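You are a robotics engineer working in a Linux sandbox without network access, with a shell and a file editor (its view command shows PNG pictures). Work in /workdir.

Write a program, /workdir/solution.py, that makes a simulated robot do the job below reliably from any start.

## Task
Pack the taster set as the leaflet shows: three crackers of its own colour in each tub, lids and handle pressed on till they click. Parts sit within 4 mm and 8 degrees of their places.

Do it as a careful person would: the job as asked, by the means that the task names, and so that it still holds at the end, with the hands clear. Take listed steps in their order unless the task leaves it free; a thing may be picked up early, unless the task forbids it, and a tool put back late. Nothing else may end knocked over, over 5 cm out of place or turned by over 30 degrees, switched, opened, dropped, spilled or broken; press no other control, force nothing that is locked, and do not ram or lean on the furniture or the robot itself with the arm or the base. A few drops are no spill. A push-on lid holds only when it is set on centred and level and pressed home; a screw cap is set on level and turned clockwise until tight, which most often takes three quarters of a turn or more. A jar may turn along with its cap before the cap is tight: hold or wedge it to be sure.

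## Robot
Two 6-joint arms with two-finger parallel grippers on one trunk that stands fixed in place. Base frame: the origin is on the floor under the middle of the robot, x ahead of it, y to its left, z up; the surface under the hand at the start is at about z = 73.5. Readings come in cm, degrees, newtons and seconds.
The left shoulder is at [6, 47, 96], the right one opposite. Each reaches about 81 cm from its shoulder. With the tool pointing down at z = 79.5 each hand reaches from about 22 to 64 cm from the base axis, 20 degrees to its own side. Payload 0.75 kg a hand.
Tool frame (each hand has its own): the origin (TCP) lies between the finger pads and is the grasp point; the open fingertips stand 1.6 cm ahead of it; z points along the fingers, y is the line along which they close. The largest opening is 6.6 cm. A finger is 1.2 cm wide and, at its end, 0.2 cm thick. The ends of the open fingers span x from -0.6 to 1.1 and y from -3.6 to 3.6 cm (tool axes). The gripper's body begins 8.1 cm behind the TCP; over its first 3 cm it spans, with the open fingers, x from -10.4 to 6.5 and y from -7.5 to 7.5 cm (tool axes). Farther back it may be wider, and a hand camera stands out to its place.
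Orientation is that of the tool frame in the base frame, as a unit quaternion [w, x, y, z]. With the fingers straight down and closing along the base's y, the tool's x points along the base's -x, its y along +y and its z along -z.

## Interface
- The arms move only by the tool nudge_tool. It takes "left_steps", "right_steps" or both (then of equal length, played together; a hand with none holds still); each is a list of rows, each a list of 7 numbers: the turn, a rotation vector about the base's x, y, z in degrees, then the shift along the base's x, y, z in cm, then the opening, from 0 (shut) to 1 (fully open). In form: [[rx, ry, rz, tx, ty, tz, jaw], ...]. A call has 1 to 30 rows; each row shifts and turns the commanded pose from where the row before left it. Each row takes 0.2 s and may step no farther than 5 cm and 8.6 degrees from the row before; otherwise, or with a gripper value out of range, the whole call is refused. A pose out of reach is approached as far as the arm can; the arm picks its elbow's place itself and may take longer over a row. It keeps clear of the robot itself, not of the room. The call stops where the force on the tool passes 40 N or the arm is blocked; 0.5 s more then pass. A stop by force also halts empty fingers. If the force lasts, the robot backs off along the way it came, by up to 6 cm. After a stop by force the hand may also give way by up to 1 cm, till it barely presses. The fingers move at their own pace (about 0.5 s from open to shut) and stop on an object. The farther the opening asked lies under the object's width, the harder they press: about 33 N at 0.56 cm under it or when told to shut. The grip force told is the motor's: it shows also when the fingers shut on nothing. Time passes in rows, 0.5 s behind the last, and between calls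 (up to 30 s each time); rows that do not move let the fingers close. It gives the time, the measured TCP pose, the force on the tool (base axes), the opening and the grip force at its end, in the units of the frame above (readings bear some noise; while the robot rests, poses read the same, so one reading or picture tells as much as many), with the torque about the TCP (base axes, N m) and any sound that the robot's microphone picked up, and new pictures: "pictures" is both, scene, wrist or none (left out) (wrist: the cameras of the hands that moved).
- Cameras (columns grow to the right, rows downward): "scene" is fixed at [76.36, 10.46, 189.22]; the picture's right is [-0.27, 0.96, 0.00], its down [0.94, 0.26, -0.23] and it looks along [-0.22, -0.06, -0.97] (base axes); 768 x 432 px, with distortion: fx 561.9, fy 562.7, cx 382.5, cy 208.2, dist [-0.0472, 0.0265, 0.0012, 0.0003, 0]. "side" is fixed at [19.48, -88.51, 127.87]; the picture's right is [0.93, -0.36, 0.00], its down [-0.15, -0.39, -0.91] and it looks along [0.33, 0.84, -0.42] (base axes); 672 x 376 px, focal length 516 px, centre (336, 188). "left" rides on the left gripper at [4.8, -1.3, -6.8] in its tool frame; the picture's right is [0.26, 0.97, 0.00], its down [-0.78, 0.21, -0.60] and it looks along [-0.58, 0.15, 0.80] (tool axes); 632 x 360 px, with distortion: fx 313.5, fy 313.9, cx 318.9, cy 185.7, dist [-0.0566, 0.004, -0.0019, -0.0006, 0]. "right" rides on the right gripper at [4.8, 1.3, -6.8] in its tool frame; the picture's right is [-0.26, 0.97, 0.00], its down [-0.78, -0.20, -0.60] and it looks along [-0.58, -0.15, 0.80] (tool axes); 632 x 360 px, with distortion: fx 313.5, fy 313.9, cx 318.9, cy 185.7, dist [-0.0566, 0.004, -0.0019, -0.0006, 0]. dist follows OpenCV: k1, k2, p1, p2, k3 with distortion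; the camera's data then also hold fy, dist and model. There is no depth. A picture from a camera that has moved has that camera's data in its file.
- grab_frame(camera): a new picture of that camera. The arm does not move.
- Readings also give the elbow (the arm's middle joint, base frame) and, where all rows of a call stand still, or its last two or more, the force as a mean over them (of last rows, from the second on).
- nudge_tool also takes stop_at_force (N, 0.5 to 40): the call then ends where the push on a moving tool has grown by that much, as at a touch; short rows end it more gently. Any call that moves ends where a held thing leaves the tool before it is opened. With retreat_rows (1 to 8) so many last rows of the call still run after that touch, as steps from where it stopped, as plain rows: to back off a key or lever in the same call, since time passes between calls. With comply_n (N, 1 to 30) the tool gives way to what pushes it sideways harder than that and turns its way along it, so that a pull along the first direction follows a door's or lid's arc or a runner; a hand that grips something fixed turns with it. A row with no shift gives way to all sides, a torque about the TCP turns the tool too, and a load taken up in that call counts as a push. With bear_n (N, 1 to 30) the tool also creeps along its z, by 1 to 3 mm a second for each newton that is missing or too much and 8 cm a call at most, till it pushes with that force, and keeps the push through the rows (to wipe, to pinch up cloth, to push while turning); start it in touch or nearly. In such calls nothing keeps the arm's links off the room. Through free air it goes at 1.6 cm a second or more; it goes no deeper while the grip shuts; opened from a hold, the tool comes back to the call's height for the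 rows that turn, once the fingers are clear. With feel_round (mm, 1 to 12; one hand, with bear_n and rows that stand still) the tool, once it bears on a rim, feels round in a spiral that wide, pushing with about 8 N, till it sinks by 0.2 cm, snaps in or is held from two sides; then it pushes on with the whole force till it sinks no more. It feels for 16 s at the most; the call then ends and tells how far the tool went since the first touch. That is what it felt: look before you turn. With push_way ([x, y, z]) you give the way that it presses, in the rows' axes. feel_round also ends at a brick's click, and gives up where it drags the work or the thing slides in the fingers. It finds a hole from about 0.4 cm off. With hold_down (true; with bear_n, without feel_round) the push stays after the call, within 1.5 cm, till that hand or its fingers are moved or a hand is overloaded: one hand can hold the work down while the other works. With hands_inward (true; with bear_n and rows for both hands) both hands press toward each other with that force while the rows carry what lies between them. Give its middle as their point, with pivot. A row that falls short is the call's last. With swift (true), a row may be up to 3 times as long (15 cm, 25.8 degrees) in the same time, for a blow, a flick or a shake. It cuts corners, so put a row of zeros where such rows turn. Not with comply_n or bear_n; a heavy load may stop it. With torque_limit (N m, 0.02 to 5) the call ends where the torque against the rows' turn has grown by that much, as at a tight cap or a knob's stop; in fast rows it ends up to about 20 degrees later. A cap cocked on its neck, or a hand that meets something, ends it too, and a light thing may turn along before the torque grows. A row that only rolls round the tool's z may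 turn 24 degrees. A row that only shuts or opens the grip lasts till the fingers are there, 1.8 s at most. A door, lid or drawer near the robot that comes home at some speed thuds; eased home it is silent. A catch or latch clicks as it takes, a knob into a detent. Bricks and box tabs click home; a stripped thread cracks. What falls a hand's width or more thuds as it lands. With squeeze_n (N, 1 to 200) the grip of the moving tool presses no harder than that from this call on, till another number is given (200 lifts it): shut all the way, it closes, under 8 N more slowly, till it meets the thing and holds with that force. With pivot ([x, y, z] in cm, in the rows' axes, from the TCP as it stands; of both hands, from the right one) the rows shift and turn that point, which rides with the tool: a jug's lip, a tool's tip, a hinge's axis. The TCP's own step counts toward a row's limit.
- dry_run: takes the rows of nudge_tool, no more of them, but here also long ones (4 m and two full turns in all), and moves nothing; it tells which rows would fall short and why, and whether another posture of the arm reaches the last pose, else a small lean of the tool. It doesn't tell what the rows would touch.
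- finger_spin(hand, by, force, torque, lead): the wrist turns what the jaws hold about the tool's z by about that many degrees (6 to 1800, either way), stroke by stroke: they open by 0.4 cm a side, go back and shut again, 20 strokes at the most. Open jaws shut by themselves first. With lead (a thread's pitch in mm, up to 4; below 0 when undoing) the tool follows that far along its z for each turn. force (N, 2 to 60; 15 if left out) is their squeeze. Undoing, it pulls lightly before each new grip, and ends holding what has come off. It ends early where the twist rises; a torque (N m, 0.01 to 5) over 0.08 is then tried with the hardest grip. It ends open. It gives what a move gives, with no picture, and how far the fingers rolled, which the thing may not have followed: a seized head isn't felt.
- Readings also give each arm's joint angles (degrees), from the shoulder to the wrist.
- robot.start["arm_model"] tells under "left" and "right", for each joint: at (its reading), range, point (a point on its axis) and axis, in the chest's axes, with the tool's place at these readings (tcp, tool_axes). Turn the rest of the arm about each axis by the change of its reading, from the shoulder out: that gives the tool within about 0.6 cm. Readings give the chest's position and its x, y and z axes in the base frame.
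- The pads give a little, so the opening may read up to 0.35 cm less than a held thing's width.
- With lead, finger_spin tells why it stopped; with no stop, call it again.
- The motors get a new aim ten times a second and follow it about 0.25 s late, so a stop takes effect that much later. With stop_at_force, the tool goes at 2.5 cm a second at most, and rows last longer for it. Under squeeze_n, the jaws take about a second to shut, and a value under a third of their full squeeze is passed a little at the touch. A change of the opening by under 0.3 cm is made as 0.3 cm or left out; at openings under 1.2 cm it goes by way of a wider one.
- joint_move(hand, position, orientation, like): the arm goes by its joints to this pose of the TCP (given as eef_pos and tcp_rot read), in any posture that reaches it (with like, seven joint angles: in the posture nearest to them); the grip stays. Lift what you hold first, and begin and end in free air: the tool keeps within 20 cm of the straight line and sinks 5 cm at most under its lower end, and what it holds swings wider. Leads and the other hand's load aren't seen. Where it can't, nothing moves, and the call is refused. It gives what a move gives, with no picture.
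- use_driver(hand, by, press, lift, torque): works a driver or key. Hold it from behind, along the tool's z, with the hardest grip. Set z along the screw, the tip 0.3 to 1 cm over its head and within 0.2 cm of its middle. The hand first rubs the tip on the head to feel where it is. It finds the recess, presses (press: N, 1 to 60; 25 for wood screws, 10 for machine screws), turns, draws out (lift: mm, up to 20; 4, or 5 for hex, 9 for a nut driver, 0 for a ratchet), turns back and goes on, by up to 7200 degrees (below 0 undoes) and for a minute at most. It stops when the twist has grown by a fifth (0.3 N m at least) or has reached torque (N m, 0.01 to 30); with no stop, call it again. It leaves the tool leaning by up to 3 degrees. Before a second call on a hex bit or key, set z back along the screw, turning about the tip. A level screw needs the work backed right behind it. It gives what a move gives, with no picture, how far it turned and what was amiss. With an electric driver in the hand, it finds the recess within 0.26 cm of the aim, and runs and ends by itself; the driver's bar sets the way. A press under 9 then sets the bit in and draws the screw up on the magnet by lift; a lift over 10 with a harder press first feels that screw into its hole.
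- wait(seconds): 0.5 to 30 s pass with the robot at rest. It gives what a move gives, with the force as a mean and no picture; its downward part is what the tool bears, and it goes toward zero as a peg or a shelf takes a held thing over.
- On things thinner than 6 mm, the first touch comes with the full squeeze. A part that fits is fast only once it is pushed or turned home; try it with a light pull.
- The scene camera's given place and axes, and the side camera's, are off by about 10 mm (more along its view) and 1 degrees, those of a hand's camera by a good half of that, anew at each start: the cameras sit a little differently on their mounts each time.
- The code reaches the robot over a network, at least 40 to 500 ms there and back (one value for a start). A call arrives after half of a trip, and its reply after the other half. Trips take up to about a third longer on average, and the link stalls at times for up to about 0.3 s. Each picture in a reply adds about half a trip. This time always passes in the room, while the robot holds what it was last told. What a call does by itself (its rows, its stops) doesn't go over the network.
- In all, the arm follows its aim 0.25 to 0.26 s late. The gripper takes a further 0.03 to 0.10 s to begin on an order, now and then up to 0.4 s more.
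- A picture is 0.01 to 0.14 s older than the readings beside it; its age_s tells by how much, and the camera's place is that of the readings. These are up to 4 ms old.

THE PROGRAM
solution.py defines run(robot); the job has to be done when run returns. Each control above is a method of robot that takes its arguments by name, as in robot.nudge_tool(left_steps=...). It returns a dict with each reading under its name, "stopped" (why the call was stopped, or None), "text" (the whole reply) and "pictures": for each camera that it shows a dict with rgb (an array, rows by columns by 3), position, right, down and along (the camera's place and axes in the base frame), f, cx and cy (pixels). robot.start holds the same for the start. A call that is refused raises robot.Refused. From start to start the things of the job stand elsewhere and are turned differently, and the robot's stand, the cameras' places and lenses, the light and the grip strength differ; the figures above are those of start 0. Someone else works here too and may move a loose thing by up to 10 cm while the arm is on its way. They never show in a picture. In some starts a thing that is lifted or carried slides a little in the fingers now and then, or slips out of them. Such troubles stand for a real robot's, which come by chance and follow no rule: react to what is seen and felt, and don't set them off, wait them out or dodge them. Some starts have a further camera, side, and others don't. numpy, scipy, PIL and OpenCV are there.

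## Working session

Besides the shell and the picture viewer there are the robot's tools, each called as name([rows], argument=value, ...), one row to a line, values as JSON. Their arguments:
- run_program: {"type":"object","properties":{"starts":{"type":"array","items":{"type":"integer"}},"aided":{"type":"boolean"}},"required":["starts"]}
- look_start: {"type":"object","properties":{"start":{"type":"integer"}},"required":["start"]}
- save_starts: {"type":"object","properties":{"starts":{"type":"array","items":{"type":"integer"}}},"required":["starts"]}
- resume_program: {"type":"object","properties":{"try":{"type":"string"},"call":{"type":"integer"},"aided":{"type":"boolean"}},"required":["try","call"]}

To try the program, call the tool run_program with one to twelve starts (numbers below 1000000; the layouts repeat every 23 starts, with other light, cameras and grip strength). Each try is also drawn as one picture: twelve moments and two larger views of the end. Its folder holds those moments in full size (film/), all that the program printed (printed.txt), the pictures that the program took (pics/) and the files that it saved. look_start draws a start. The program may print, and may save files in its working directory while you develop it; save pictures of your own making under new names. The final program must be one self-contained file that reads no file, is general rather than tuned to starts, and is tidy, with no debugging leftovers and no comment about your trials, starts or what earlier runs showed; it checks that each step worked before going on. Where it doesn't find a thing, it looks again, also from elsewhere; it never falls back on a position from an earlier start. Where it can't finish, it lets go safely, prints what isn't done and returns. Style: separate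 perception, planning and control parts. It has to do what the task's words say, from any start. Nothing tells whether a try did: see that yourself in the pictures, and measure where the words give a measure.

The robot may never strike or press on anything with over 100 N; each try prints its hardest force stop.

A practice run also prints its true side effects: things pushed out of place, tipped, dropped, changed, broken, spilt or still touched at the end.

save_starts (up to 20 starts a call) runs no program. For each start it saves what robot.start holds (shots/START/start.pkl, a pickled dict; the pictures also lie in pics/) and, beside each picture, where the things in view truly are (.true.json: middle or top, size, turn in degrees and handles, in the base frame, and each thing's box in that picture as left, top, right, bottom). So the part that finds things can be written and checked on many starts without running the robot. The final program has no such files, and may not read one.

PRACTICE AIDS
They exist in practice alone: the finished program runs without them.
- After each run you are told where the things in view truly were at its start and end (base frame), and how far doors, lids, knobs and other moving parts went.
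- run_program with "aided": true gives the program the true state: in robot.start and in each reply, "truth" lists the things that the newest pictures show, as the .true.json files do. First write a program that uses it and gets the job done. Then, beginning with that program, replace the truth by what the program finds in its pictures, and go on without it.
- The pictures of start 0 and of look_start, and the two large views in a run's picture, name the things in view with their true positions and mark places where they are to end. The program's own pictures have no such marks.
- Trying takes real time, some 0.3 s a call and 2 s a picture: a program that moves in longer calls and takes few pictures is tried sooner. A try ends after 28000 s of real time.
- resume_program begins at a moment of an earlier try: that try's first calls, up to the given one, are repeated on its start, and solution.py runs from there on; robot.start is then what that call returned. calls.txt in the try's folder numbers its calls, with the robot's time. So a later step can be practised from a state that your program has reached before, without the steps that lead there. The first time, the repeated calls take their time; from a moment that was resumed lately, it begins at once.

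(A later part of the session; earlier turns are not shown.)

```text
[65]   find orange tub [ 0.04 -0.05  0.01] (158 0.96) Terr [-0.24 -0.5   0.11] tilt 0
[68]   grip 4.76 9.7 at [ 0.09 -0.03  0.1  -0.25 -0.14 -0.19]
[69]   held [ 0.03 -0.05 -0.08  0.11  1.22 -0.06] (112 0.85) Terr [-0.06 -1.09  0.67] tilt 14
[69]   carrier [ 0.06 -0.03  0.03  0.15 -0.46 -0.21] (58 0.88) Terr [ 0.08 -0.19  0.03] tilt 0
[72]   arrive 2 [0.06 0.07 0.01] [-0.5   0.29 -0.03]
[73]   held [ 0.9  -0.2  -0.73  1.82 12.08 -1.15] (25 0.19) Terr [ 0.22 -0.96  0.71] tilt 13
[74]   held [-0.    0.01  0.01 -0.06  0.02  0.04] (28 0.21) Terr [ 1.25 -1.14  1.18] tilt 25
[74]   carrier [ 0.04  0.07  0.02  0.66 -0.54  0.13] (48 0.89) Terr [ 0.12 -0.12  0.02] tilt 0
[77]   arrive 2 [-0.01 -0.04  0.01] [0.01 0.12 0.02]
[78]   held None (28 0.21) Terr [-0.08 -0.03  0.24] tilt 4
[78] Packing the orange tub: the orange tub is not to be seen in the hand.
[83]   held None (35 0.26) Terr [-0.14 -0.12  0.38] tilt 5
[83] Packing the orange tub: the orange tub is not to be seen in the hand.
[88]   held None (22 0.15) Terr [-0.21 -0.11  0.36] tilt 5
[88] Packing the orange tub: the orange tub is not to be seen in the hand.
[93]   held None (19 0.13) Terr [-0.21 -0.19  0.31] tilt 5
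[93] Packing the orange tub: the orange tub is not to be seen in the hand.
[93] NOT DONE the orange tub could not be packed
[94]   IN [('gtu', [-0.0, -0.0, 4.3], 0), ('otu', [-0.8, -0.5, 4.8], 23)]
[94] real s 230 cpu 15

start 10: the program ran to its end; ended at 790 s after 389 calls; force stops 0; side effects: none; picture: runs/024_start10/film.png
truly, at the start (base frame, cm): pink tub carrier middle [48.5, 3.4, 74.7], turned 31.0 degrees; green taster tub middle [64.0, -37.6, 77.1], turned -165.0 degrees; green wheel cracker middle [44.8, 37.5, 74.7], turned -160.0 degrees; green wheel cracker middle [44.7, 24.5, 74.7], turned 112.0 degrees; green wheel cracker middle [57.0, 37.5, 74.7], turned -116.0 degrees; orange taster tub middle [39.2, -21.4, 77.1], turned -111.0 degrees; orange wheel cracker middle [40.0, 27.1, 74.7], turned -124.0 degrees; orange wheel cracker middle [52.2, 39.8, 74.7], turned 58.0 degrees; orange wheel cracker middle [52.2, 27.3, 74.7], turned 42.0 degrees; red taster tub middle [75.2, -35.8, 77.1], turned -24.0 degrees; red wheel cracker middle [47.0, 42.0, 74.7], turned 55.0 degrees; red wheel cracker middle [47.3, 30.0, 74.7], turned -42.0 degrees; red wheel cracker middle [54.3, 32.2, 74.7], turned 145.0 degrees; green taster lid middle [48.4, -12.8, 74.1], turned -35.0 degrees; orange taster lid middle [53.0, -30.7, 74.1], turned -107.0 degrees; red taster lid middle [65.0, -18.6, 74.1], turned 80.0 degrees
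truly, at the end (base frame, cm): pink tub carrier middle [28.4, 2.5, 74.7], turned -90.0 degrees; green taster tub middle [28.3, 9.8, 77.8], turned -89.0 degrees; green wheel cracker middle [28.6, 9.0, 78.5], turned 125.0 degrees; green wheel cracker middle [28.1, 10.3, 77.1], turned -136.0 degrees; green wheel cracker middle [27.9, 9.8, 75.4], turned -177.0 degrees; orange taster tub middle [28.4, 2.6, 77.8], turned -87.0 degrees; orange wheel cracker middle [28.9, 2.5, 75.4], turned -167.0 degrees; orange wheel cracker middle [29.2, 2.2, 78.5], turned -5.0 degrees; orange wheel cracker middle [27.9, 2.9, 77.1], turned -48.0 degrees; red taster tub middle [28.4, -4.7, 77.8], turned 101.0 degrees; red wheel cracker middle [28.2, -4.6, 78.7], turned -2.0 degrees; red wheel cracker middle [28.3, -4.2, 75.4], turned -87.0 degrees; red wheel cracker middle [28.8, -5.0, 77.1], turned -59.0 degrees; green taster lid middle [28.3, 9.8, 81.2], turned -8.0 degrees; orange taster lid middle [28.4, 2.6, 81.2], turned -61.0 degrees; red taster lid middle [28.4, -4.7, 81.2], turned 140.0 degrees
 -0.13  1.12] tilt 16
[329]   seated red tub [-0.03 -0.04 -0.02  0.09 -0.19  0.  ] True (75 0.97) Terr [ 0.71  0.12 -0.02] tilt 0
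[332]   arrive 2 [-0.05  0.03  0.06] [-0.42  0.2   0.21]
[333]   held [ 0.   -0.   -0.01  0.09  0.44 -0.05] (10 0.14) Terr [0.63 0.02 0.08] tilt 0
[335]      press [-0.01 -0.01  0.13] [2.2, 1.2, 8.1] 
[335]      press [-0.01  0.03  0.12] [-0.3, -0.3, 3.6] 
[335]   let go red lid [29.18 -4.57 80.72] F [-0.3, -0.3, 3.6] w 5.64
[344]      press [ 0.05 -0.16  0.15] [2.7, 4.4, 9.9] 
[344]      press [ 0.07 -0.14  0.13] [0.2, -1.4, 16.1] 
[344]      press [ 0.05 -0.14  0.08] [0.6, -0.9, 20.5] 
[344]      press [ 0.06 -0.17  0.02] [-1.3, -2.1, 23.3] snap
[344]      press [ 0.   -0.23  0.05] [0.1, -0.2, 2.3] 
[345]   IN [('rtu', [-0.0, 0.0, 4.3], 0), ('rcr', [-0.1, -0.2, 5.2], 0), ('rcr', [-0.5, -0.1, 1.9], 0), ('rcr', [0.3, 0.4, 3.6], 180), ('rli', [-0.0, 0.0, 7.7], 0)]
[345] CHECKPOINT pink handle
[345]   plan left cost 0.6 lean 40 az -0>-9
[348]   handle True [ 0.22 -0.14  0.07 -0.    0.   -1.67] (279 0.91) T?
[348]   plan left cost 0.7 lean 40 az -2>-9
[353]   grip 0.84 32.9 at [ 0.17 -0.19 -0.07 -0.33 -0.36  0.02]
[358]   handle True [-0.14  0.14 -0.3   1.87  1.02 -0.63] (176 0.88) T?
[363]   grip 1.49 32.4 at [-0.1  -0.13 -0.16  0.04 -0.35  0.2 ]
[363]   let go pink handle [ 42.24 -16.09  77.58] F [1.8, -2.2, 0.4] w 0.84
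[371]   handle True [ 0.02 -0.05  0.14  0.29 -0.01  0.06] (433 0.75) T?
[376]   arrive 5 [ 0.01 -0.05 -0.19 -0.07 -0.05 -0.27] [-0.18  0.07  0.19]
[383]      press [-0.02  0.06  0.11] [1.8, 2.7, 6.5] 
[383]      press [-0.01  0.15  0.08] [3.6, 4.6, 12.6] 
[383]      press [-0.01  0.14  0.07] [0.6, 0.9, 14.5] 
[383]      press [-0.01  0.13  0.07] [1.7, 3.4, 19.7] 
[383]      press [-0.04  0.06  0.06] [1.8, 4.9, 24.6] 
[383]      press [-0.03  0.01 -0.03] [-0.2, 0.4, 26.9] snap
[383]      press [-0.07  0.03 -0.03] [1.2, 2.3, 3.2] 
[383]   let go pink handle [29.08  2.63 74.12] F [1.2, 2.3, 3.2] w 1.49
[385]   IN []
[385] PACKED
[388]   IN [('gtu', [-0.1, -0.1, 4.3], 0), ('gcr', [0.7, 0.2, 5.0], 45), ('gcr', [-0.6, -0.3, 3.6], 180), ('gcr', [-0.1, -0.5, 1.9], 0), ('otu', [-0.1, 0.0, 4.3], 0), ('ocr', [0.0, 0.5, 1.9], 0), ('ocr', [0.3, 0.8, 5.0], 48), ('ocr', [-0.4, -0.5, 3.6], 177), ('rtu', [-0.0, 0.0, 4.3], 0), ('rcr', [-0.1, -0.2, 5.2], 0), ('rcr', [-0.5, -0.1, 1.9], 0), ('rcr', [0.3, 0.4, 3.6], 180), ('gli', [-0.1, -0.1, 7.7], 0), ('oli', [-0.1, 0.0, 7.7], 0), ('rli', [-0.0, 0.0, 7.7], 0)]
[389] real s 920 cpu 24

start 11: the program ran to its end; ended at 184 s after 75 calls; force stops 0; side effects: none; picture: runs/024_start11/film.png
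truly, at the start (base frame, cm): pink tub carrier middle [44.2, -5.1, 74.7], turned -6.0 degrees; green taster tub middle [50.5, -23.5, 77.1], turned -12.0 degrees; green wheel cracker middle [41.9, 25.0, 74.7], turned -137.0 degrees; green wheel cracker middle [46.9, 13.0, 74.7], turned 135.0 degrees; green wheel cracker middle [53.1, 29.8, 74.7], turned -93.0 degrees; orange taster tub middle [34.5, -30.5, 77.1], turned -106.0 degrees; orange wheel cracker middle [41.6, 13.5, 74.7], turned -101.0 degrees; orange wheel cracker middle [47.8, 30.1, 74.7], turned 81.0 degrees; orange wheel cracker middle [52.7, 18.6, 74.7], turned 65.0 degrees; red taster tub middle [72.8, -30.4, 77.1], turned -22.0 degrees; red wheel cracker middle [42.1, 30.0, 74.7], turned 79.0 degrees; red wheel cracker middle [47.2, 19.0, 74.7], turned -19.0 degrees; red wheel cracker middle [52.8, 23.9, 74.7], turned 168.0 degrees; green taster lid middle [50.4, -36.4, 74.1], turned 166.0 degrees; orange taster lid middle [60.4, -18.1, 74.1], turned 45.0 degrees; red taster lid middle [62.7, -30.7, 74.1], turned -54.0 degrees
truly, at the end (base frame, cm): pink tub carrier middle [28.8, 2.2, 74.7], turned 89.0 degrees; green taster tub middle [50.5, -23.5, 77.1], turned -12.0 degrees; green wheel cracker middle [41.9, 25.0, 74.7], turned -137.0 degrees; green wheel cracker middle [46.9, 13.0, 74.7], turned 135.0 degrees; green wheel cracker middle [53.1, 29.8, 74.7], turned -93.0 degrees; orange taster tub middle [34.5, -30.5, 77.1], turned -106.0 degrees; orange wheel cracker middle [41.6, 13.5, 74.7], turned -101.0 degrees; orange wheel cracker middle [47.8, 30.1, 74.7], turned 81.0 degrees; orange wheel cracker middle [52.7, 18.6, 74.7], turned 65.0 degrees; red taster tub middle [29.3,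 10.8, 78.1], turned 27.0 degrees; red wheel cracker middle [42.1, 30.0, 74.7], turned 79.0 degrees; red wheel cracker middle [47.2, 19.0, 74.7], turned -19.0 degrees; red wheel cracker middle [52.8, 23.9, 74.7], turned 168.0 degrees; green taster lid middle [50.4, -36.4, 74.1], turned 166.0 degrees; orange taster lid middle [60.0, -17.9, 74.1], turned 45.0 degrees; red taster lid middle [62.7, -30.7, 74.1], turned -54.0 degrees
  plan right cost 0.6 lean 10 az -44>35
[25]   carrier [-0.11  0.05  0.01  0.11  0.01 -0.08] (280 0.92) Terr [-0.09  0.37  0.01] tilt 0
[28]   carrier [-0.02  0.01  0.01  0.14  0.05  0.02] (242 0.90) Terr [-0.11  0.38  0.01] tilt 0
[31]   grip 5.68 22.8 at [ 0.12  0.05  0.1   0.35 -0.13 -0.61]
[34]   let go pink carrier [28.88  2.41 73.46] F [-2.9, -5.5, 9.0] w 5.67
[36]   carrier [-0.3  -0.44 -0.03 -0.14 -0.25 -1.3 ] (361 0.96) Terr [-0.06  0.19 -0.03] tilt 0
[37]   carrier [ 0.02  0.01 -0.08 -0.05 -0.37  0.12] (370 0.95) Terr [-0.04  0.2  -0.08] tilt 0
[38]   carrier [ 0.04  0.06  0.04 -0.06 -0.43  0.03] (399 0.96) Terr [-0.01  0.25  0.04] tilt 0
[39]   carrier [-0.04 -0.04 -0.06  0.2   0.03 -0.04] (281 0.97) Terr [-0.07  0.17 -0.06] tilt 0
[39] calibrated right [-0.27 -0.53  0.24  1.7  -0.4  -1.  ] [ 0.    0.01 -0.02 -0.01  0.03  0.  ] res [1.1 1.  1.6 2.2 1.  0.9 1.2 1.2 2.  1.3 0.8 1.5 1.6]
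[41]   carrier [-0.01  0.11 -0.05 -0.   -0.17  0.09] (364 0.93) Terr [-0.05  0.3  -0.05] tilt 0
[42]   carrier [-0.02  0.02 -0.11  0.07  0.16  0.21] (314 0.95) Terr [ 0.02  0.25 -0.11] tilt 0
[43]   carrier [ 0.11  0.05  0.04  0.3  -0.06  0.18] (379 0.96) Terr [0.15 0.3  0.04] tilt 0
[43] calibrated left [-0.77 -0.09  0.13  3.05  0.15 -2.7 ] [ 0.   -0.01 -0.01  0.13  0.26  0.  ] res [1.4 1.5 1.9 2.  1.5 0.8 1.5 1.3 2.2 1.5 1.  1.5 1.9 0.5 1.6 2.3]
[43] CHECKPOINT red tub
[43]   plan right cost 4.1 lean 36 az 0>12
[45]   find red tub [-0.12 -0.14  0.16] (166 0.92) Terr [0.33 0.28 0.21] tilt 0
[48]   find red tub [-0.1   0.02  0.04] (170 0.96) Terr [0.23 0.3  0.25] tilt 0
[54]   grip 4.68 9.3 at [ 0.09 -0.07 -0.02  0.03 -0.3  -0.11]
[55]   held [-0.44 -0.17  0.18  1.14 -4.51 -0.65] (51 0.34) Terr [-0.16 -0.94  1.35] tilt 22
[55]   carrier [-0.04 -0.02  0.05 -0.03 -0.3   0.03] (84 0.92) Terr [0.03 0.21 0.05] tilt 0
[58]   arrive 2 [0.06 0.07 0.01] [0.17 0.06 0.11]
[59]   held None (35 0.28) Terr [0.19 1.21 0.92] tilt 30
[59] Packing the red tub: the red tub is not to be seen in the hand.
[64]   held None (50 0.33) Terr [0.14 1.04 0.88] tilt 32
[64] Packing the red tub: the red tub is not to be seen in the hand.
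[69]   held None (40 0.31) Terr [0.1  1.08 0.92] tilt 32
[69] Packing the red tub: the red tub is not to be seen in the hand.
[74]   held None (53 0.33) Terr [0.08 1.03 0.98] tilt 32
[74] Packing the red tub: the red tub is not to be seen in the hand.
[74] NOT DONE the red tub could not be packed
[75]   IN [('rtu', [1.4, -0.3, 4.6], 59)]
[75] real s 216 cpu 14

start 12: the program ran to its end; ended at 85 s after 36 calls; force stops 1, the hardest at 40 N; side effects: none; picture: runs/024_start12/film.png
truly, at the start (base frame, cm): pink tub carrier middle [54.8, -3.5, 74.7], turned -84.0 degrees; green taster tub middle [35.3, -21.6, 77.1], turned -74.0 degrees; green wheel cracker middle [41.3, 29.0, 74.7], turned -130.0 degrees; green wheel cracker middle [47.7, 17.7, 74.7], turned 142.0 degrees; green wheel cracker middle [51.8, 35.1, 74.7], turned -86.0 degrees; orange taster tub middle [50.1, -41.8, 77.1], turned 57.0 degrees; orange wheel cracker middle [42.3, 17.5, 74.7], turned -94.0 degrees; orange wheel cracker middle [46.5, 34.8, 74.7], turned 89.0 degrees; orange wheel cracker middle [52.7, 23.9, 74.7], turned 72.0 degrees; red taster tub middle [40.9, -8.6, 77.1], turned 153.0 degrees; red wheel cracker middle [40.8, 34.0, 74.7], turned 86.0 degrees; red wheel cracker middle [47.2, 23.7, 74.7], turned -12.0 degrees; red wheel cracker middle [52.1, 29.3, 74.7], turned 175.0 degrees; green taster lid middle [61.2, -40.7, 74.1], turned -93.0 degrees; orange taster lid middle [73.7, -29.4, 74.1], turned -171.0 degrees; red taster lid middle [55.3, -28.4, 74.1], turned -123.0 degrees
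truly, at the end (base frame, cm): pink tub carrier middle [29.7, 3.7, 74.7], turned -90.0 degrees; green taster tub middle [35.3, -21.6, 77.1], turned -74.0 degrees; green wheel cracker middle [41.3, 29.0, 74.7], turned -130.0 degrees; green wheel cracker middle [47.7, 17.7, 74.7], turned 142.0 degrees; green wheel cracker middle [51.8, 35.1, 74.7], turned -86.0 degrees; orange taster tub middle [50.1, -41.8, 77.1], turned 57.0 degrees; orange wheel cracker middle [42.3, 17.5, 74.7], turned -94.0 degrees; orange wheel cracker middle [46.5, 34.8, 74.7], turned 89.0 degrees; orange wheel cracker middle [52.7, 23.9, 74.7], turned 72.0 degrees; red taster tub middle [52.6, -22.8, 75.9], turned 149.0 degrees; red wheel cracker middle [40.8, 34.0, 74.7], turned 86.0 degrees; red wheel cracker middle [47.2, 23.7, 74.7], turned -12.0 degrees; red wheel cracker middle [52.1, 29.3, 74.7], turned 175.0 degrees; green taster lid middle [61.2, -40.7, 74.1], turned -93.0 degrees; orange taster lid middle [73.7, -29.4, 74.1], turned -171.0 degrees; red taster lid middle [55.4, -28.5, 74.1], turned -122.0 degrees
[4]   carrier [ 1.18 -0.25  0.16 -0.16 -1.06  1.79] (384 0.98) Terr [0.78 0.05 0.16] tilt 0
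[5]   carrier [ 0.   -0.07  0.21 -0.32 -0.47 -0.13] (393 0.99) Terr [0.14 0.17 0.21] tilt 0
[6]   carrier [ 0.03 -0.03 -0.08  0.2  -0.14 -0.06] (397 0.99) Terr [-0.22 -0.3  -0.08] tilt 0
[7]   carrier [-0.09 -0.03 -0.04  0.02  0.16 -0.07] (372 0.98) Terr [-0.4  -0.39 -0.04] tilt 0
[8]   carrier [ 0.05  0.07  0.03 -0.01 -0.24 -0.13] (372 0.98) Terr [-0.37 -0.33  0.03] tilt 0
[8] calibrated left [ 0.02 -0.18  0.11 -1.1   0.81  2.32] [ 0.   -0.01  0.01  0.06 -0.05  0.  ] res [0.6 0.7 1.2 1.  1.6]
[14]   carrier [-0.79  1.5  -0.14  1.69  2.04  3.43] (382 0.98) Terr [-1.18  1.13 -0.14] tilt 0
[15]   carrier [ 0.22  0.06  0.15  1.03 -0.24  0.46] (408 0.98) Terr [0.38 0.18 0.15] tilt 0
[16]   carrier [ 0.03 -0.01 -0.09  0.11  0.42  0.36] (372 0.98) Terr [ 0.05 -0.05 -0.09] tilt 0
[17]   carrier [-0.02  0.04 -0.02  0.05  0.12  0.51] (413 0.96) Terr [-0.   -0.   -0.02] tilt 0
[18]   carrier [-0.11 -0.02 -0.04 -0.02  0.48 -0.03] (343 0.96) Terr [-0.06 -0.05 -0.04] tilt 0
[18] calibrated right [ 1.23  0.31 -0.49 -3.62  0.3   5.12] [ 0.   -0.    0.01 -0.04 -0.05 -0.  ] res [0.5 0.7 1.  1.3 1.7 1.1 0.7 1.  2.1 1. ]
[24] stock green tub ([35.3, -21.9], 0.3); orange tub ([50.3, -42.1], 0.4); red tub ([40.9, -8.7], 0.1); green cracker ([47.5, 17.7], 0.2); orange cracker ([42.3, 17.4], 0.1); red cracker ([47.0, 23.9], 0.3); green cracker ([41.1, 29.2], 0.2); orange cracker ([52.6, 24.0], 0.2); red cracker ([52.0, 29.2], 0.1); green cracker ([51.6, 35.2], 0.2); orange cracker ([46.2, 34.8], 0.3); red cracker ([40.6, 34.0], 0.2); green lid ([61.3, -40.9], 0.2); orange lid ([73.9, -29.5], 0.2); red lid ([55.3, -28.6], 0.2) stand (array([65.2,  1.2]), 92)
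[24] CHECKPOINT ready
[24]   plan right cost 4.3 lean 25 az 35>5
[25]   carrier [-0.01 -0.04 -0.    0.15  0.12 -0.05] (250 0.82) Terr [ 0.05 -0.06 -0.  ] tilt 0
[27]   carrier [-0.03 -0.02  0.01  0.31  0.43  0.11] (119 0.49) Terr [ 0.03 -0.08  0.01] tilt 0
[30]   grip 5.74 23.2 at [-0.09 -0.14 -0.14 -0.9   0.66  0.34]
[35] !! stopped in row 5 (right hand): the force on the tool passed its limit at 40 N (the readings are from after the stop); the commanded pose is now the measured one None
[35] NOT DONE stopped in row 5 (right hand): the force on the tool passed its limit at 40 N (the readings are from after the stop)
[36]   IN []
[36] real s 111 cpu 11

start 13: the program ran to its end; ended at 584 s after 288 calls; force stops 0; side effects: tt tub green is still touched; picture: runs/024_start13/film.png
truly, at the start (base frame, cm): pink tub carrier middle [48.0, 7.1, 74.7], turned 166.0 degrees; green taster tub middle [48.0, -27.0, 77.1], turned -109.0 degrees; green wheel cracker middle [54.1, 40.5, 74.7], turned -139.0 degrees; green wheel cracker middle [58.7, 28.4, 74.7], turned 133.0 degrees; green wheel cracker middle [65.5, 45.0, 74.7], turned -95.0 degrees; orange taster tub middle [49.3, -42.6, 77.1], turned -132.0 degrees; orange wheel cracker middle [53.4, 29.1, 74.7], turned -103.0 degrees; orange wheel cracker middle [60.2, 45.4, 74.7], turned 80.0 degrees; orange wheel cracker middle [64.6, 33.8, 74.7], turned 63.0 degrees; red taster tub middle [45.2, -11.8, 77.1], turned 145.0 degrees; red wheel cracker middle [54.5, 45.6, 74.7], turned 77.0 degrees; red wheel cracker middle [59.2, 34.4, 74.7], turned -21.0 degrees; red wheel cracker middle [64.9, 39.1, 74.7], turned 166.0 degrees; green taster lid middle [71.9, -32.0, 74.1], turned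 122.0 degrees; orange taster lid middle [57.4, -6.8, 74.1], turned 162.0 degrees; red taster lid middle [66.4, -18.7, 74.1], turned -160.0 degrees
truly, at the end (base frame, cm): pink tub carrier middle [28.5, 2.8, 74.7], turned 89.0 degrees; green taster tub middle [27.8, 35.8, 98.4], turned -30.0 degrees; green wheel cracker middle [27.2, 36.0, 97.7], turned 5.0 degrees; green wheel cracker middle [27.5, 35.7, 96.0], turned 16.0 degrees; green wheel cracker middle [28.7, 35.5, 99.1], turned -123.0 degrees; orange taster tub middle [28.1, 4.2, 78.2], turned -32.0 degrees; orange wheel cracker middle [28.5, 2.9, 76.2], turned 83.0 degrees; orange wheel cracker middle [60.2, 45.4, 74.7], turned 80.0 degrees; orange wheel cracker middle [28.1, 4.1, 77.3], turned 4.0 degrees; red taster tub middle [28.0, 11.4, 78.2], turned -179.0 degrees; red wheel cracker middle [54.5, 45.6, 74.7], turned 77.0 degrees; red wheel cracker middle [28.8, 10.0, 76.3], turned -55.0 degrees; red wheel cracker middle [28.1, 11.2, 77.2], turned 90.0 degrees; green taster lid middle [71.9, -32.0, 74.1], turned 122.0 degrees; orange taster lid middle [57.4, -6.8, 74.1], turned 162.0 degrees; red taster lid middle [66.4, -18.7, 74.1], turned -160.0 degrees
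.88) Terr [-0.33  0.87 -0.01] tilt 0
[205]   grip 2.92 4.4 at [-0.09 -0.01 -0.01 -0.   -0.14 -0.21]
[206]   held [ 0.06 -0.04  0.01 -1.51  1.36  0.35] (17 0.81) Terr [0.15 0.55 0.34] tilt 3
[206]   seated green tub [-0.13 -0.03  0.14 -0.45  0.25  0.  ] True (110 1.00) Terr [0.27 0.23 0.14] tilt 0
[208]   arrive 1 [-0.04  0.07  0.  ] [ 0.65  0.35 -0.21]
[209]   held [-0.03 -0.    0.01 -1.36  0.86  0.27] (19 0.86) Terr [0.17 0.43 0.32] tilt 2
[210]   let go green cracker [28.5  -4.11 80.68] F [-0.1, -1.7, 4.2] w 2.92
[213]   seated green tub [ 0.33 -0.17  0.01 -0.25 -0.12  0.  ] False (42 0.32) Terr [ 0.73 -0.31 -1.69] tilt 6
[213] Packing the green cracker: the green tub is not in its socket.
[231]   carrier [ 0.15 -0.1  -0.09 -0.02 -0.16 -1.46] (75 0.64) Terr [ 0.45  0.3  -0.09] tilt 0
[231] stock orange cracker None; red cracker ([54.1, 46.3], 0.8); green lid ([72.7, -31.2], 1.1); orange lid ([57.8, -6.1], 0.8); red lid ([67.0, -18.0], 0.9) stand (array([66. ,  6.8]), 92)
[231]   IN []
[231] CHECKPOINT orange cracker
[231] Packing the orange cracker: the orange cracker is not to be seen.
[249]   carrier [ 0.14 -0.1  -0.05 -0.09 -0.08 -0.12] (73 0.63) Terr [ 0.44  0.3  -0.05] tilt 0
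[249] stock orange cracker ([82.7, 56.0], 24.8); red cracker ([54.1, 46.3], 0.8); green lid ([72.7, -31.2], 1.1); orange lid ([57.9, -6.1], 0.9); red lid ([67.0, -18.0], 1.0) stand (array([66. ,  6.8]), 92)
[249] Packing the orange cracker: there is no way to move the orange cracker.
[267]   carrier [ 0.18 -0.14 -0.09 -0.27 -0.15 -0.16] (80 0.72) Terr [ 0.48  0.26 -0.09] tilt 0
[267] stock orange cracker None; red cracker ([54.2, 46.4], 0.8); green lid ([72.7, -31.2], 1.2); orange lid ([57.9, -6.1], 0.9); red lid ([67.0, -18.0], 0.9) stand (array([66. ,  6.8]), 92)
[267] Packing the orange cracker: the orange cracker is not to be seen.
[285]   carrier [ 0.11 -0.11 -0.06 -0.18 -0.02  0.21] (76 0.65) Terr [ 0.41  0.29 -0.06] tilt 0
[285] stock orange cracker ([82.6, 55.3], 24.5); red cracker ([54.2, 46.3], 0.8); green lid ([72.7, -31.2], 1.2); orange lid ([57.9, -6.0], 0.9); red lid ([67.0, -18.0], 1.0) stand (array([66. ,  6.8]), 92)
[285] Packing the orange cracker: there is no way to move the orange cracker.
[285] NOT DONE the orange cracker could not be packed
[287]   IN [('otu', [1.4, 0.4, 4.7], 48), ('ocr', [0.1, 0.0, 2.7], 132), ('ocr', [1.3, 0.4, 3.8], 48), ('rtu', [1.4, 0.7, 4.7], 51), ('rcr', [-0.0, -0.2, 2.8], 51), ('rcr', [1.2, 0.5, 3.7], 51)]
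[288] real s 815 cpu 32

start 14: the program ran to its end; ended at 147 s after 70 calls; force stops 0; side effects: none; picture: runs/024_start14/film.png
truly, at the start (base frame, cm): pink tub carrier middle [54.8, -1.2, 74.7], turned -89.0 degrees; green taster tub middle [70.9, -30.8, 77.1], turned 28.0 degrees; green wheel cracker middle [53.1, 38.5, 74.7], turned -138.0 degrees; green wheel cracker middle [57.9, 26.5, 74.7], turned 134.0 degrees; green wheel cracker middle [64.3, 43.2, 74.7], turned -93.0 degrees; orange taster tub middle [66.5, -19.8, 77.1], turned 37.0 degrees; orange wheel cracker middle [52.5, 27.1, 74.7], turned -102.0 degrees; orange wheel cracker middle [59.0, 43.6, 74.7], turned 81.0 degrees; orange wheel cracker middle [63.7, 32.0, 74.7], turned 65.0 degrees; red taster tub middle [57.8, -21.8, 77.1], turned -107.0 degrees; red wheel cracker middle [53.3, 43.6, 74.7], turned 78.0 degrees; red wheel cracker middle [58.2, 32.5, 74.7], turned -20.0 degrees; red wheel cracker middle [63.9, 37.3, 74.7], turned 167.0 degrees; green taster lid middle [51.6, -30.8, 74.1], turned 21.0 degrees; orange taster lid middle [43.2, -0.9, 74.1], turned 32.0 degrees; red taster lid middle [44.8, -20.5, 74.1], turned -32.0 degrees
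truly, at the end (base frame, cm): pink tub carrier middle [30.3, 5.3, 74.7], turned -91.0 degrees; green taster tub middle [37.3, -0.5, 75.9], turned -1.0 degrees; green wheel cracker middle [53.1, 38.5, 74.7], turned -138.0 degrees; green wheel cracker middle [57.9, 26.5, 74.7], turned 134.0 degrees; green wheel cracker middle [64.3, 43.2, 74.7], turned -93.0 degrees; orange taster tub middle [63.5, -15.3, 75.9], turned 27.0 degrees; orange wheel cracker middle [52.5, 27.1, 74.7], turned -102.0 degrees; orange wheel cracker middle [59.0, 43.6, 74.7], turned 81.0 degrees; orange wheel cracker middle [63.7, 32.0, 74.7], turned 65.0 degrees; red taster tub middle [57.8, -21.8, 77.1], turned -107.0 degrees; red wheel cracker middle [53.3, 43.6, 74.7], turned 78.0 degrees; red wheel cracker middle [58.2, 32.5, 74.7], turned -20.0 degrees; red wheel cracker middle [63.9, 37.3, 74.7], turned 167.0 degrees; green taster lid middle [51.6, -30.8, 74.1], turned 21.0 degrees; orange taster lid middle [43.3, 0.1, 74.1], turned 67.0 degrees; red taster lid middle [44.8, -20.5, 74.1], turned -32.0 degrees
[45.7, -19.7], 1.2) stand (array([68.8,  3.2]), 92)
[24] CHECKPOINT ready
[24]   plan right cost 5.2 lean 30 az 9>-15
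[25]   carrier [-0.07 -0.05  0.08  0.   -0.31 -0.15] (228 0.82) Terr [0.89 0.79 0.08] tilt 0
[29]   carrier [-0.    0.05  0.04 -0.06 -0.21  0.02] (83 0.42) Terr [0.89 0.84 0.04] tilt 0
[32]   grip 5.73 22.7 at [-0.03 -0.06  0.1   0.08 -0.29 -0.22]
[33] !! MOVED orange taster lid [43.2, -0.9, 74.1] 32.0 [39.6, -0.5, 74.1] 46.0 0
[36]   let go pink carrier [31.1   5.77 73.25] F [-3.0, -7.1, 4.7] w 5.73
[38]   carrier [ 0.08 -0.17 -0.28 -0.47 -0.39 -0.37] (419 0.97) Terr [ 0.85  0.62 -0.28] tilt 0
[39]   carrier [ 0.05  0.06 -0.32 -0.23 -0.59  0.19] (427 0.96) Terr [ 0.9   0.68 -0.32] tilt 0
[40]   carrier [ 0.03 -0.06 -0.21 -0.47 -0.88 -0.13] (395 0.99) Terr [ 0.85  0.54 -0.21] tilt 0
[41]   carrier [-0.09 -0.03 -0.23 -0.36 -0.04 -0.26] (378 0.98) Terr [ 0.72  0.52 -0.23] tilt 0
[41] calibrated right [-0.31 -0.57 -0.84  3.29 -2.37 -2.06] [0.   0.02 0.09 0.53 0.35 0.  ] res [0.6 0.7 0.9 1.2 0.5 2.2 2.7 2.4 2.4 2.  3.1 3.8 4.6]
[43]   carrier [ 0.02  0.03 -0.1  -0.   -0.08  0.05] (411 0.93) Terr [ 0.8   0.58 -0.1 ] tilt 0
[44]   carrier [ 0.04 -0.08 -0.08 -0.07  0.23  0.12] (297 0.96) Terr [ 0.84  0.48 -0.08] tilt 0
[45]   carrier [ 0.05  0.05  0.    0.01 -0.43 -0.  ] (407 0.97) Terr [0.82 0.63 0.  ] tilt 0
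[45] calibrated left [ 0.69 -0.38  0.05  0.76  0.08 -0.03] [ 0.    0.02 -0.    0.11  0.23  0.  ] res [1.1 0.9 0.9 1.2 0.8 2.1 2.7 2.3 2.3 1.9 3.1 3.7 4.8 0.9 1.9 1.5]
[45] CHECKPOINT green tub
[45]   plan right cost 2.8 lean 36 az -0>0
[47]   find green tub [-0.37 -0.02  0.15] (160 0.89) Terr [1.06 0.98 0.47] tilt 0
[50]   find green tub [-0.01  0.    0.01] (132 0.80) Terr [1.06 0.98 0.47] tilt 0
[53]   grip 4.71 9.9 at [ 0.17 -0.11 -0.15 -0.27  0.16 -0.36]
[54]   held None (42 0.27) Terr [ 0.   -0.82  1.24] tilt 23
[54] Packing the green tub: the green tub is not to be seen in the hand.
[59]   held None (44 0.29) Terr [ 0.01 -0.87  1.27] tilt 24
[59] Packing the green tub: the green tub is not to be seen in the hand.
[64]   held None (48 0.31) Terr [-0.03 -0.92  1.22] tilt 25
[64] Packing the green tub: the green tub is not to be seen in the hand.
[69]   held None (46 0.30) Terr [-0.1  -0.84  1.25] tilt 25
[69] Packing the green tub: the green tub is not to be seen in the hand.
[69] NOT DONE the green tub could not be packed
[70] !! MOVED orange taster lid [39.6, -0.5, 74.1] 46.0 [43.3, 0.1, 74.1] 67.0 0
[70]   IN []
[70] real s 186 cpu 15

start 16: the program ran to its end; ended at 160 s after 76 calls; force stops 0; side effects: none; picture: runs/024_start16/film.png
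truly, at the start (base frame, cm): pink tub carrier middle [52.8, 0.4, 74.7], turned -102.0 degrees; green taster tub middle [59.0, -36.1, 77.1], turned 113.0 degrees; green wheel cracker middle [44.8, 34.2, 74.7], turned -133.0 degrees; green wheel cracker middle [50.6, 22.7, 74.7], turned 139.0 degrees; green wheel cracker middle [55.6, 39.9, 74.7], turned -88.0 degrees; orange taster tub middle [41.3, -39.0, 77.1], turned -119.0 degrees; orange wheel cracker middle [45.3, 22.8, 74.7], turned -97.0 degrees; orange wheel cracker middle [50.3, 39.8, 74.7], turned 86.0 degrees; orange wheel cracker middle [56.0, 28.7, 74.7], turned 70.0 degrees; red taster tub middle [34.6, -13.9, 77.1], turned -13.0 degrees; red wheel cracker middle [44.6, 39.3, 74.7], turned 83.0 degrees; red wheel cracker middle [50.4, 28.7, 74.7], turned -15.0 degrees; red wheel cracker middle [55.6, 34.0, 74.7], turned 172.0 degrees; green taster lid middle [70.9, -38.7, 74.1], turned 1.0 degrees; orange taster lid middle [57.3, -19.7, 74.1], turned -112.0 degrees; red taster lid middle [70.6, -29.7, 74.1], turned 100.0 degrees
truly, at the end (base frame, cm): pink tub carrier middle [31.1, 6.1, 74.7], turned -91.0 degrees; green taster tub middle [31.4, 14.8, 78.1], turned 166.0 degrees; green wheel cracker middle [44.8, 34.2, 74.7], turned -133.0 degrees; green wheel cracker middle [50.6, 22.7, 74.7], turned 139.0 degrees; green wheel cracker middle [55.6, 39.9, 74.7], turned -88.0 degrees; orange taster tub middle [41.3, -39.0, 77.1], turned -119.0 degrees; orange wheel cracker middle [45.3, 22.8, 74.7], turned -97.0 degrees; orange wheel cracker middle [50.3, 39.8, 74.7], turned 86.0 degrees; orange wheel cracker middle [56.0, 28.7, 74.7], turned 70.0 degrees; red taster tub middle [34.6, -13.9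, 77.1], turned -13.0 degrees; red wheel cracker middle [44.6, 39.3, 74.7], turned 83.0 degrees; red wheel cracker middle [50.4, 28.7, 74.7], turned -15.0 degrees; red wheel cracker middle [55.6, 34.0, 74.7], turned 172.0 degrees; green taster lid middle [70.9, -38.7, 74.1], turned 1.0 degrees; orange taster lid middle [57.3, -19.7, 74.1], turned -112.0 degrees; red taster lid middle [70.6, -29.7, 74.1], turned 100.0 degrees
 lean 30 az -7>-15
[25]   carrier [-0.05  0.05  0.03  0.43  0.29  0.35] (223 0.83) Terr [0.12 0.03 0.03] tilt 0
[29]   carrier [-0.06 -0.05  0.04  0.34  0.3  -0.27] (82 0.43) Terr [ 0.05 -0.03  0.04] tilt 0
[34]   grip 5.74 22.2 at [-0.09 -0.    0.11  0.08 -0.28  0.16]
[38]   let go pink carrier [31.08  6.04 73.53] F [-4.7, -10.3, 8.7] w 5.74
[40]   carrier [ 0.11  0.04  0.07  0.11  0.26 -0.27] (421 0.97) Terr [ 0.04 -0.01  0.07] tilt 0
[41]   carrier [ 0.06 -0.04 -0.    0.07  0.26  0.12] (419 0.97) Terr [ 0.1  -0.05 -0.  ] tilt 0
[42]   carrier [ 0.01 -0.    0.06  0.12 -0.26 -0.1 ] (393 0.98) Terr [ 0.11 -0.06  0.06] tilt 0
[43]   carrier [0.   0.04 0.07 0.22 0.35 0.05] (373 0.97) Terr [ 0.1  -0.02  0.07] tilt 0
[43] calibrated right [ 0.87  0.42 -0.15 -2.48 -0.24  0.86] [ 0.   -0.02 -0.03  0.02 -0.03 -0.  ] res [1.3 1.5 0.9 1.3 0.5 0.8 0.6 1.2 1.4 0.8 1.  1.  1.7]
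[45]   carrier [-0.03  0.11 -0.15 -0.02 -0.33 -0.16] (413 0.93) Terr [ 0.07  0.05 -0.15] tilt 0
[46]   carrier [-0.01  0.01 -0.09 -0.14 -0.    0.11] (362 0.96) Terr [ 0.14  0.04 -0.09] tilt 0
[47]   carrier [ 0.14 -0.   -0.01 -0.03 -0.55 -0.11] (400 0.95) Terr [ 0.27  0.05 -0.01] tilt 0
[47] calibrated left [-0.43 -0.2   0.03  1.64 -0.39  0.69] [ 0.   -0.    0.01  0.28  0.48  0.  ] res [1.5 1.4 0.9 1.3 0.6 0.8 0.6 1.2 1.7 1.  1.5 1.  1.7 1.5 1.7 2.6]
[47] CHECKPOINT green tub
[47]   plan right cost 2.0 lean 28 az 12>0
[49]   find green tub [0.17 0.   0.11] (153 0.87) Terr [ 0.45 -0.04 -0.1 ] tilt 0
[51]   find green tub [-0.16  0.02 -0.08] (153 0.94) Terr [ 0.29 -0.02 -0.18] tilt 0
[54]   grip 4.79 9.9 at [-0.1  -0.1   0.09 -0.11  0.56  0.11]
[55]   held [-0.24  0.05  0.16 -0.64 -1.37  0.33] (23 0.16) Terr [-0.31 -0.72  0.65] tilt 16
[55]   carrier [-0.06 -0.    0.03  0.57 -0.52  0.15] (59 0.92) Terr [0.1  0.06 0.03] tilt 0
[59]   arrive 3 [0.07 0.02 0.03] [-0.28 -0.24 -0.24]
[60]   held None (38 0.29) Terr [0.7 1.5 0.3] tilt 39
[60] Packing the green tub: the green tub is not to be seen in the hand.
[65]   held None (36 0.28) Terr [0.64 1.39 0.2 ] tilt 41
[65] Packing the green tub: the green tub is not to be seen in the hand.
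[70]   held None (32 0.23) Terr [0.69 1.4  0.26] tilt 41
[70] Packing the green tub: the green tub is not to be seen in the hand.
[75]   held None (21 0.15) Terr [0.63 1.34 0.28] tilt 41
[75] Packing the green tub: the green tub is not to be seen in the hand.
[75] NOT DONE the green tub could not be packed
[76]   IN [('gtu', [-1.5, 0.1, 4.6], 61)]
[76] real s 204 cpu 15

start 17: the program ran to its end; ended at 739 s after 407 calls; force stops 0; side effects: tt lid orange is still touched; picture: runs/024_start17/film.png
truly, at the start (base frame, cm): pink tub carrier middle [46.0, 1.9, 74.7], turned -16.0 degrees; green taster tub middle [55.2, -19.6, 77.1], turned 29.0 degrees; green wheel cracker middle [51.1, 39.1, 74.7], turned -151.0 degrees; green wheel cracker middle [53.0, 26.3, 74.7], turned 122.0 degrees; green wheel cracker middle [63.1, 41.2, 74.7], turned -106.0 degrees; orange taster tub middle [35.5, -21.4, 77.1], turned 111.0 degrees; orange wheel cracker middle [48.0, 28.1, 74.7], turned -115.0 degrees; orange wheel cracker middle [58.0, 42.7, 74.7], turned 68.0 degrees; orange wheel cracker middle [60.0, 30.4, 74.7], turned 52.0 degrees; red taster tub middle [51.9, 14.7, 77.1], turned 3.0 degrees; red wheel cracker middle [52.4, 44.0, 74.7], turned 65.0 degrees; red wheel cracker middle [54.7, 32.2, 74.7], turned -33.0 degrees; red wheel cracker middle [61.3, 35.6, 74.7], turned 154.0 degrees; green taster lid middle [55.4, -34.3, 74.1], turned -21.0 degrees; orange taster lid middle [64.7, -19.5, 74.1], turned -69.0 degrees; red taster lid middle [67.9, -35.8, 74.1], turned -148.0 degrees
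truly, at the end (base frame, cm): pink tub carrier middle [28.6, 3.0, 74.7], turned -90.0 degrees; green taster tub middle [28.6, 10.2, 77.8], turned 124.0 degrees; green wheel cracker middle [28.8, 9.7, 75.4], turned 140.0 degrees; green wheel cracker middle [28.2, 10.9, 77.0], turned 135.0 degrees; green wheel cracker middle [28.8, 9.3, 78.5], turned -130.0 degrees; orange taster tub middle [27.8, 3.8, 78.4], turned 172.0 degrees; orange wheel cracker middle [28.5, 3.4, 76.1], turned -103.0 degrees; orange wheel cracker middle [27.5, 4.9, 78.2], turned 9.0 degrees; orange wheel cracker middle [28.2, 2.8, 78.1], turned 90.0 degrees; red taster tub middle [28.0, 35.8, 77.1], turned 9.0 degrees; red wheel cracker middle [27.2, 36.2, 77.8], turned 49.0 degrees; red wheel cracker middle [27.6, 36.0, 74.7], turned 45.0 degrees; red wheel cracker middle [28.6, 35.6, 76.4], turned 4.0 degrees; green taster lid middle [28.6, 10.2, 81.2], turned 35.0 degrees; orange taster lid middle [31.5, 5.1, 84.3], turned -59.0 degrees; red taster lid middle [67.9, -35.8, 74.1], turned -148.0 degrees
 held [-0.02  0.01  0.04 -0.25 -1.74  0.05] (57 0.98) Terr [-0.12 -0.18  0.13] tilt 1
[335]   seated orange tub [ 0.21  0.24  0.   -0.24  0.43 -0.  ] False (24 0.32) Terr [ 0.95 -0.68  0.8 ] tilt 32
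[335] Packing the orange lid: the orange tub is not in its socket.
[340]   held [-0.   -0.    0.01 -0.01 -0.18  0.  ] (57 0.98) Terr [-0.19 -0.19  0.15] tilt 2
[343]   let go orange lid [41.74 -0.21 73.57] F [-8.9, -10.9, 6.6] w 5.63
[359]   carrier [ 0.15  0.13 -0.03  0.06  0.56  0.03] (155 0.96) Terr [-0.05 -0.07 -0.03] tilt 0
[359] stock orange lid ([41.8, -0.1], 0.1); red lid ([67.9, -35.7], 0.1) stand (array([66. ,  3.6]), 92)
[359]   plan right cost 0.3 lean 12 az 0>-0
[360]   find orange lid [-0.11 -0.07  0.12] (71 0.99) Terr [-0.16 -0.09  0.08] tilt 0
[364]   find orange lid [-0.01 -0.01  0.01] (69 0.97) Terr [-0.17 -0.1   0.09] tilt 0
[368]   grip 5.65 12.5 at [-0.06  0.1  -0.06  0.43  0.05  0.12]
[369]   held [-0.02  0.01  0.01 -0.1  -1.1   0.02] (58 0.98) Terr [-0.2  -0.2   0.12] tilt 2
[369]   seated orange tub [ 0.22  0.17 -0.01 -0.05  0.13  0.  ] False (18 0.25) Terr [ 0.97 -0.7   0.79] tilt 32
[369] Packing the orange lid: the orange tub is not in its socket.
[374]   held [-0.   -0.   -0.    0.01  0.02 -0.  ] (57 0.97) Terr [-0.19 -0.23  0.2 ] tilt 3
[378]   let go orange lid [42.05  0.07 73.59] F [-6.5, -6.9, 7.9] w 5.65
[394]   carrier [ 0.17  0.15 -0.03  0.13  0.34 -0.07] (157 0.97) Terr [-0.03 -0.05 -0.03] tilt 0
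[394] stock orange lid ([42.1, 0.2], 0.1); red lid ([68.0, -35.7], 0.1) stand (array([66. ,  3.6]), 92)
[394]   plan left cost 0.3 lean 12 az 0>-0
[396]   find orange lid [0.03 0.04 0.14] (71 0.99) Terr [-0.09  0.09  0.11] tilt 0
[399]   find orange lid [-0.02 -0.    0.01] (68 0.94) Terr [-0.11  0.09  0.12] tilt 0
[404]   grip 5.69 15.7 at [-0.02  0.04 -0.02 -0.09 -0.24 -0.18]
[405]   held [-0.17  0.01  0.06  0.41 -1.32 -0.09] (52 0.88) Terr [-0.15  0.07  0.12] tilt 1
[405]   seated orange tub [-0.32 -0.15  0.   -0.27 -0.04 -0.  ] False (17 0.17) Terr [ 0.44 -1.    0.8 ] tilt 32
[405] Packing the orange lid: the orange tub is not in its socket.
[405] NOT DONE the orange lid could not be packed
[406]   IN [('gtu', [0.0, 0.0, 4.3], 0), ('gcr', [0.5, 0.2, 1.9], 180), ('gcr', [-0.7, -0.4, 3.5], 46), ('gcr', [0.9, 0.2, 5.0], 45), ('otu', [-0.8, -0.8, 4.9], 32), ('ocr', [-0.4, -0.1, 2.6], 32), ('ocr', [-1.9, -1.1, 4.7], 105), ('ocr', [0.2, -0.4, 4.6], 28), ('gli', [0.0, 0.0, 7.7], 0), ('oli', [-2.1, 2.9, 10.8], 1)]
[407] real s 898 cpu 32
```

```bash
cd /workdir; ls; wc -l src/*; ls runs | tail -30; ls dev
```

```text
__pycache__
dev
pics
runs
shots
solution.py
src
src_old1
src_old2
start0
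v
  237 src/10_geometry.py
  727 src/20_perception.py
  340 src/30_planning.py
  164 src/40_control.py
  430 src/50_job.py
 1898 total
011_start15
012_start15
013_start15
014_start15
015_start15
016_start15
017_start15
018_start15
019_start1
020_start1
021_start1
022_start2
022_start3
022_start4
022_start5
022_start6
022_start7
023_start7
024_start10
024_start11
024_start12
024_start13
024_start14
024_start16
024_start17
024_start2
024_start3
024_start5
024_start8
024_start9
base.py
car.json
carba.py
carfit.py
col.py
e1.py
e2.py
e3.py
e4.py
e5.py
ed.py
errfit.py
fing.pkl
fing.py
fr2.py
fric.py
gba.pkl
gba.py
gba2.pkl
gba2.py
gba3.py
harness.py
ho.py
job.py
kin.py
kp.py
lg.py
m11.pkl
mk.py
mont.py
nv.py
pf.py
poses.pkl
rp.py
show.py
sv.py
t1.py
t10.py
t11.py
t12.py
t13.py
t14.py
t2.py
t3.py
t4.py
t5.py
t6.py
t7.py
t8.py
t9.py
tr.py
vis.py
x1.py
x10.py
x11.py
x12.py
x2.py
x3.py
x4.py
x5.py
x6.py
x7.py
x8.py
x9.py
xbase.py
```

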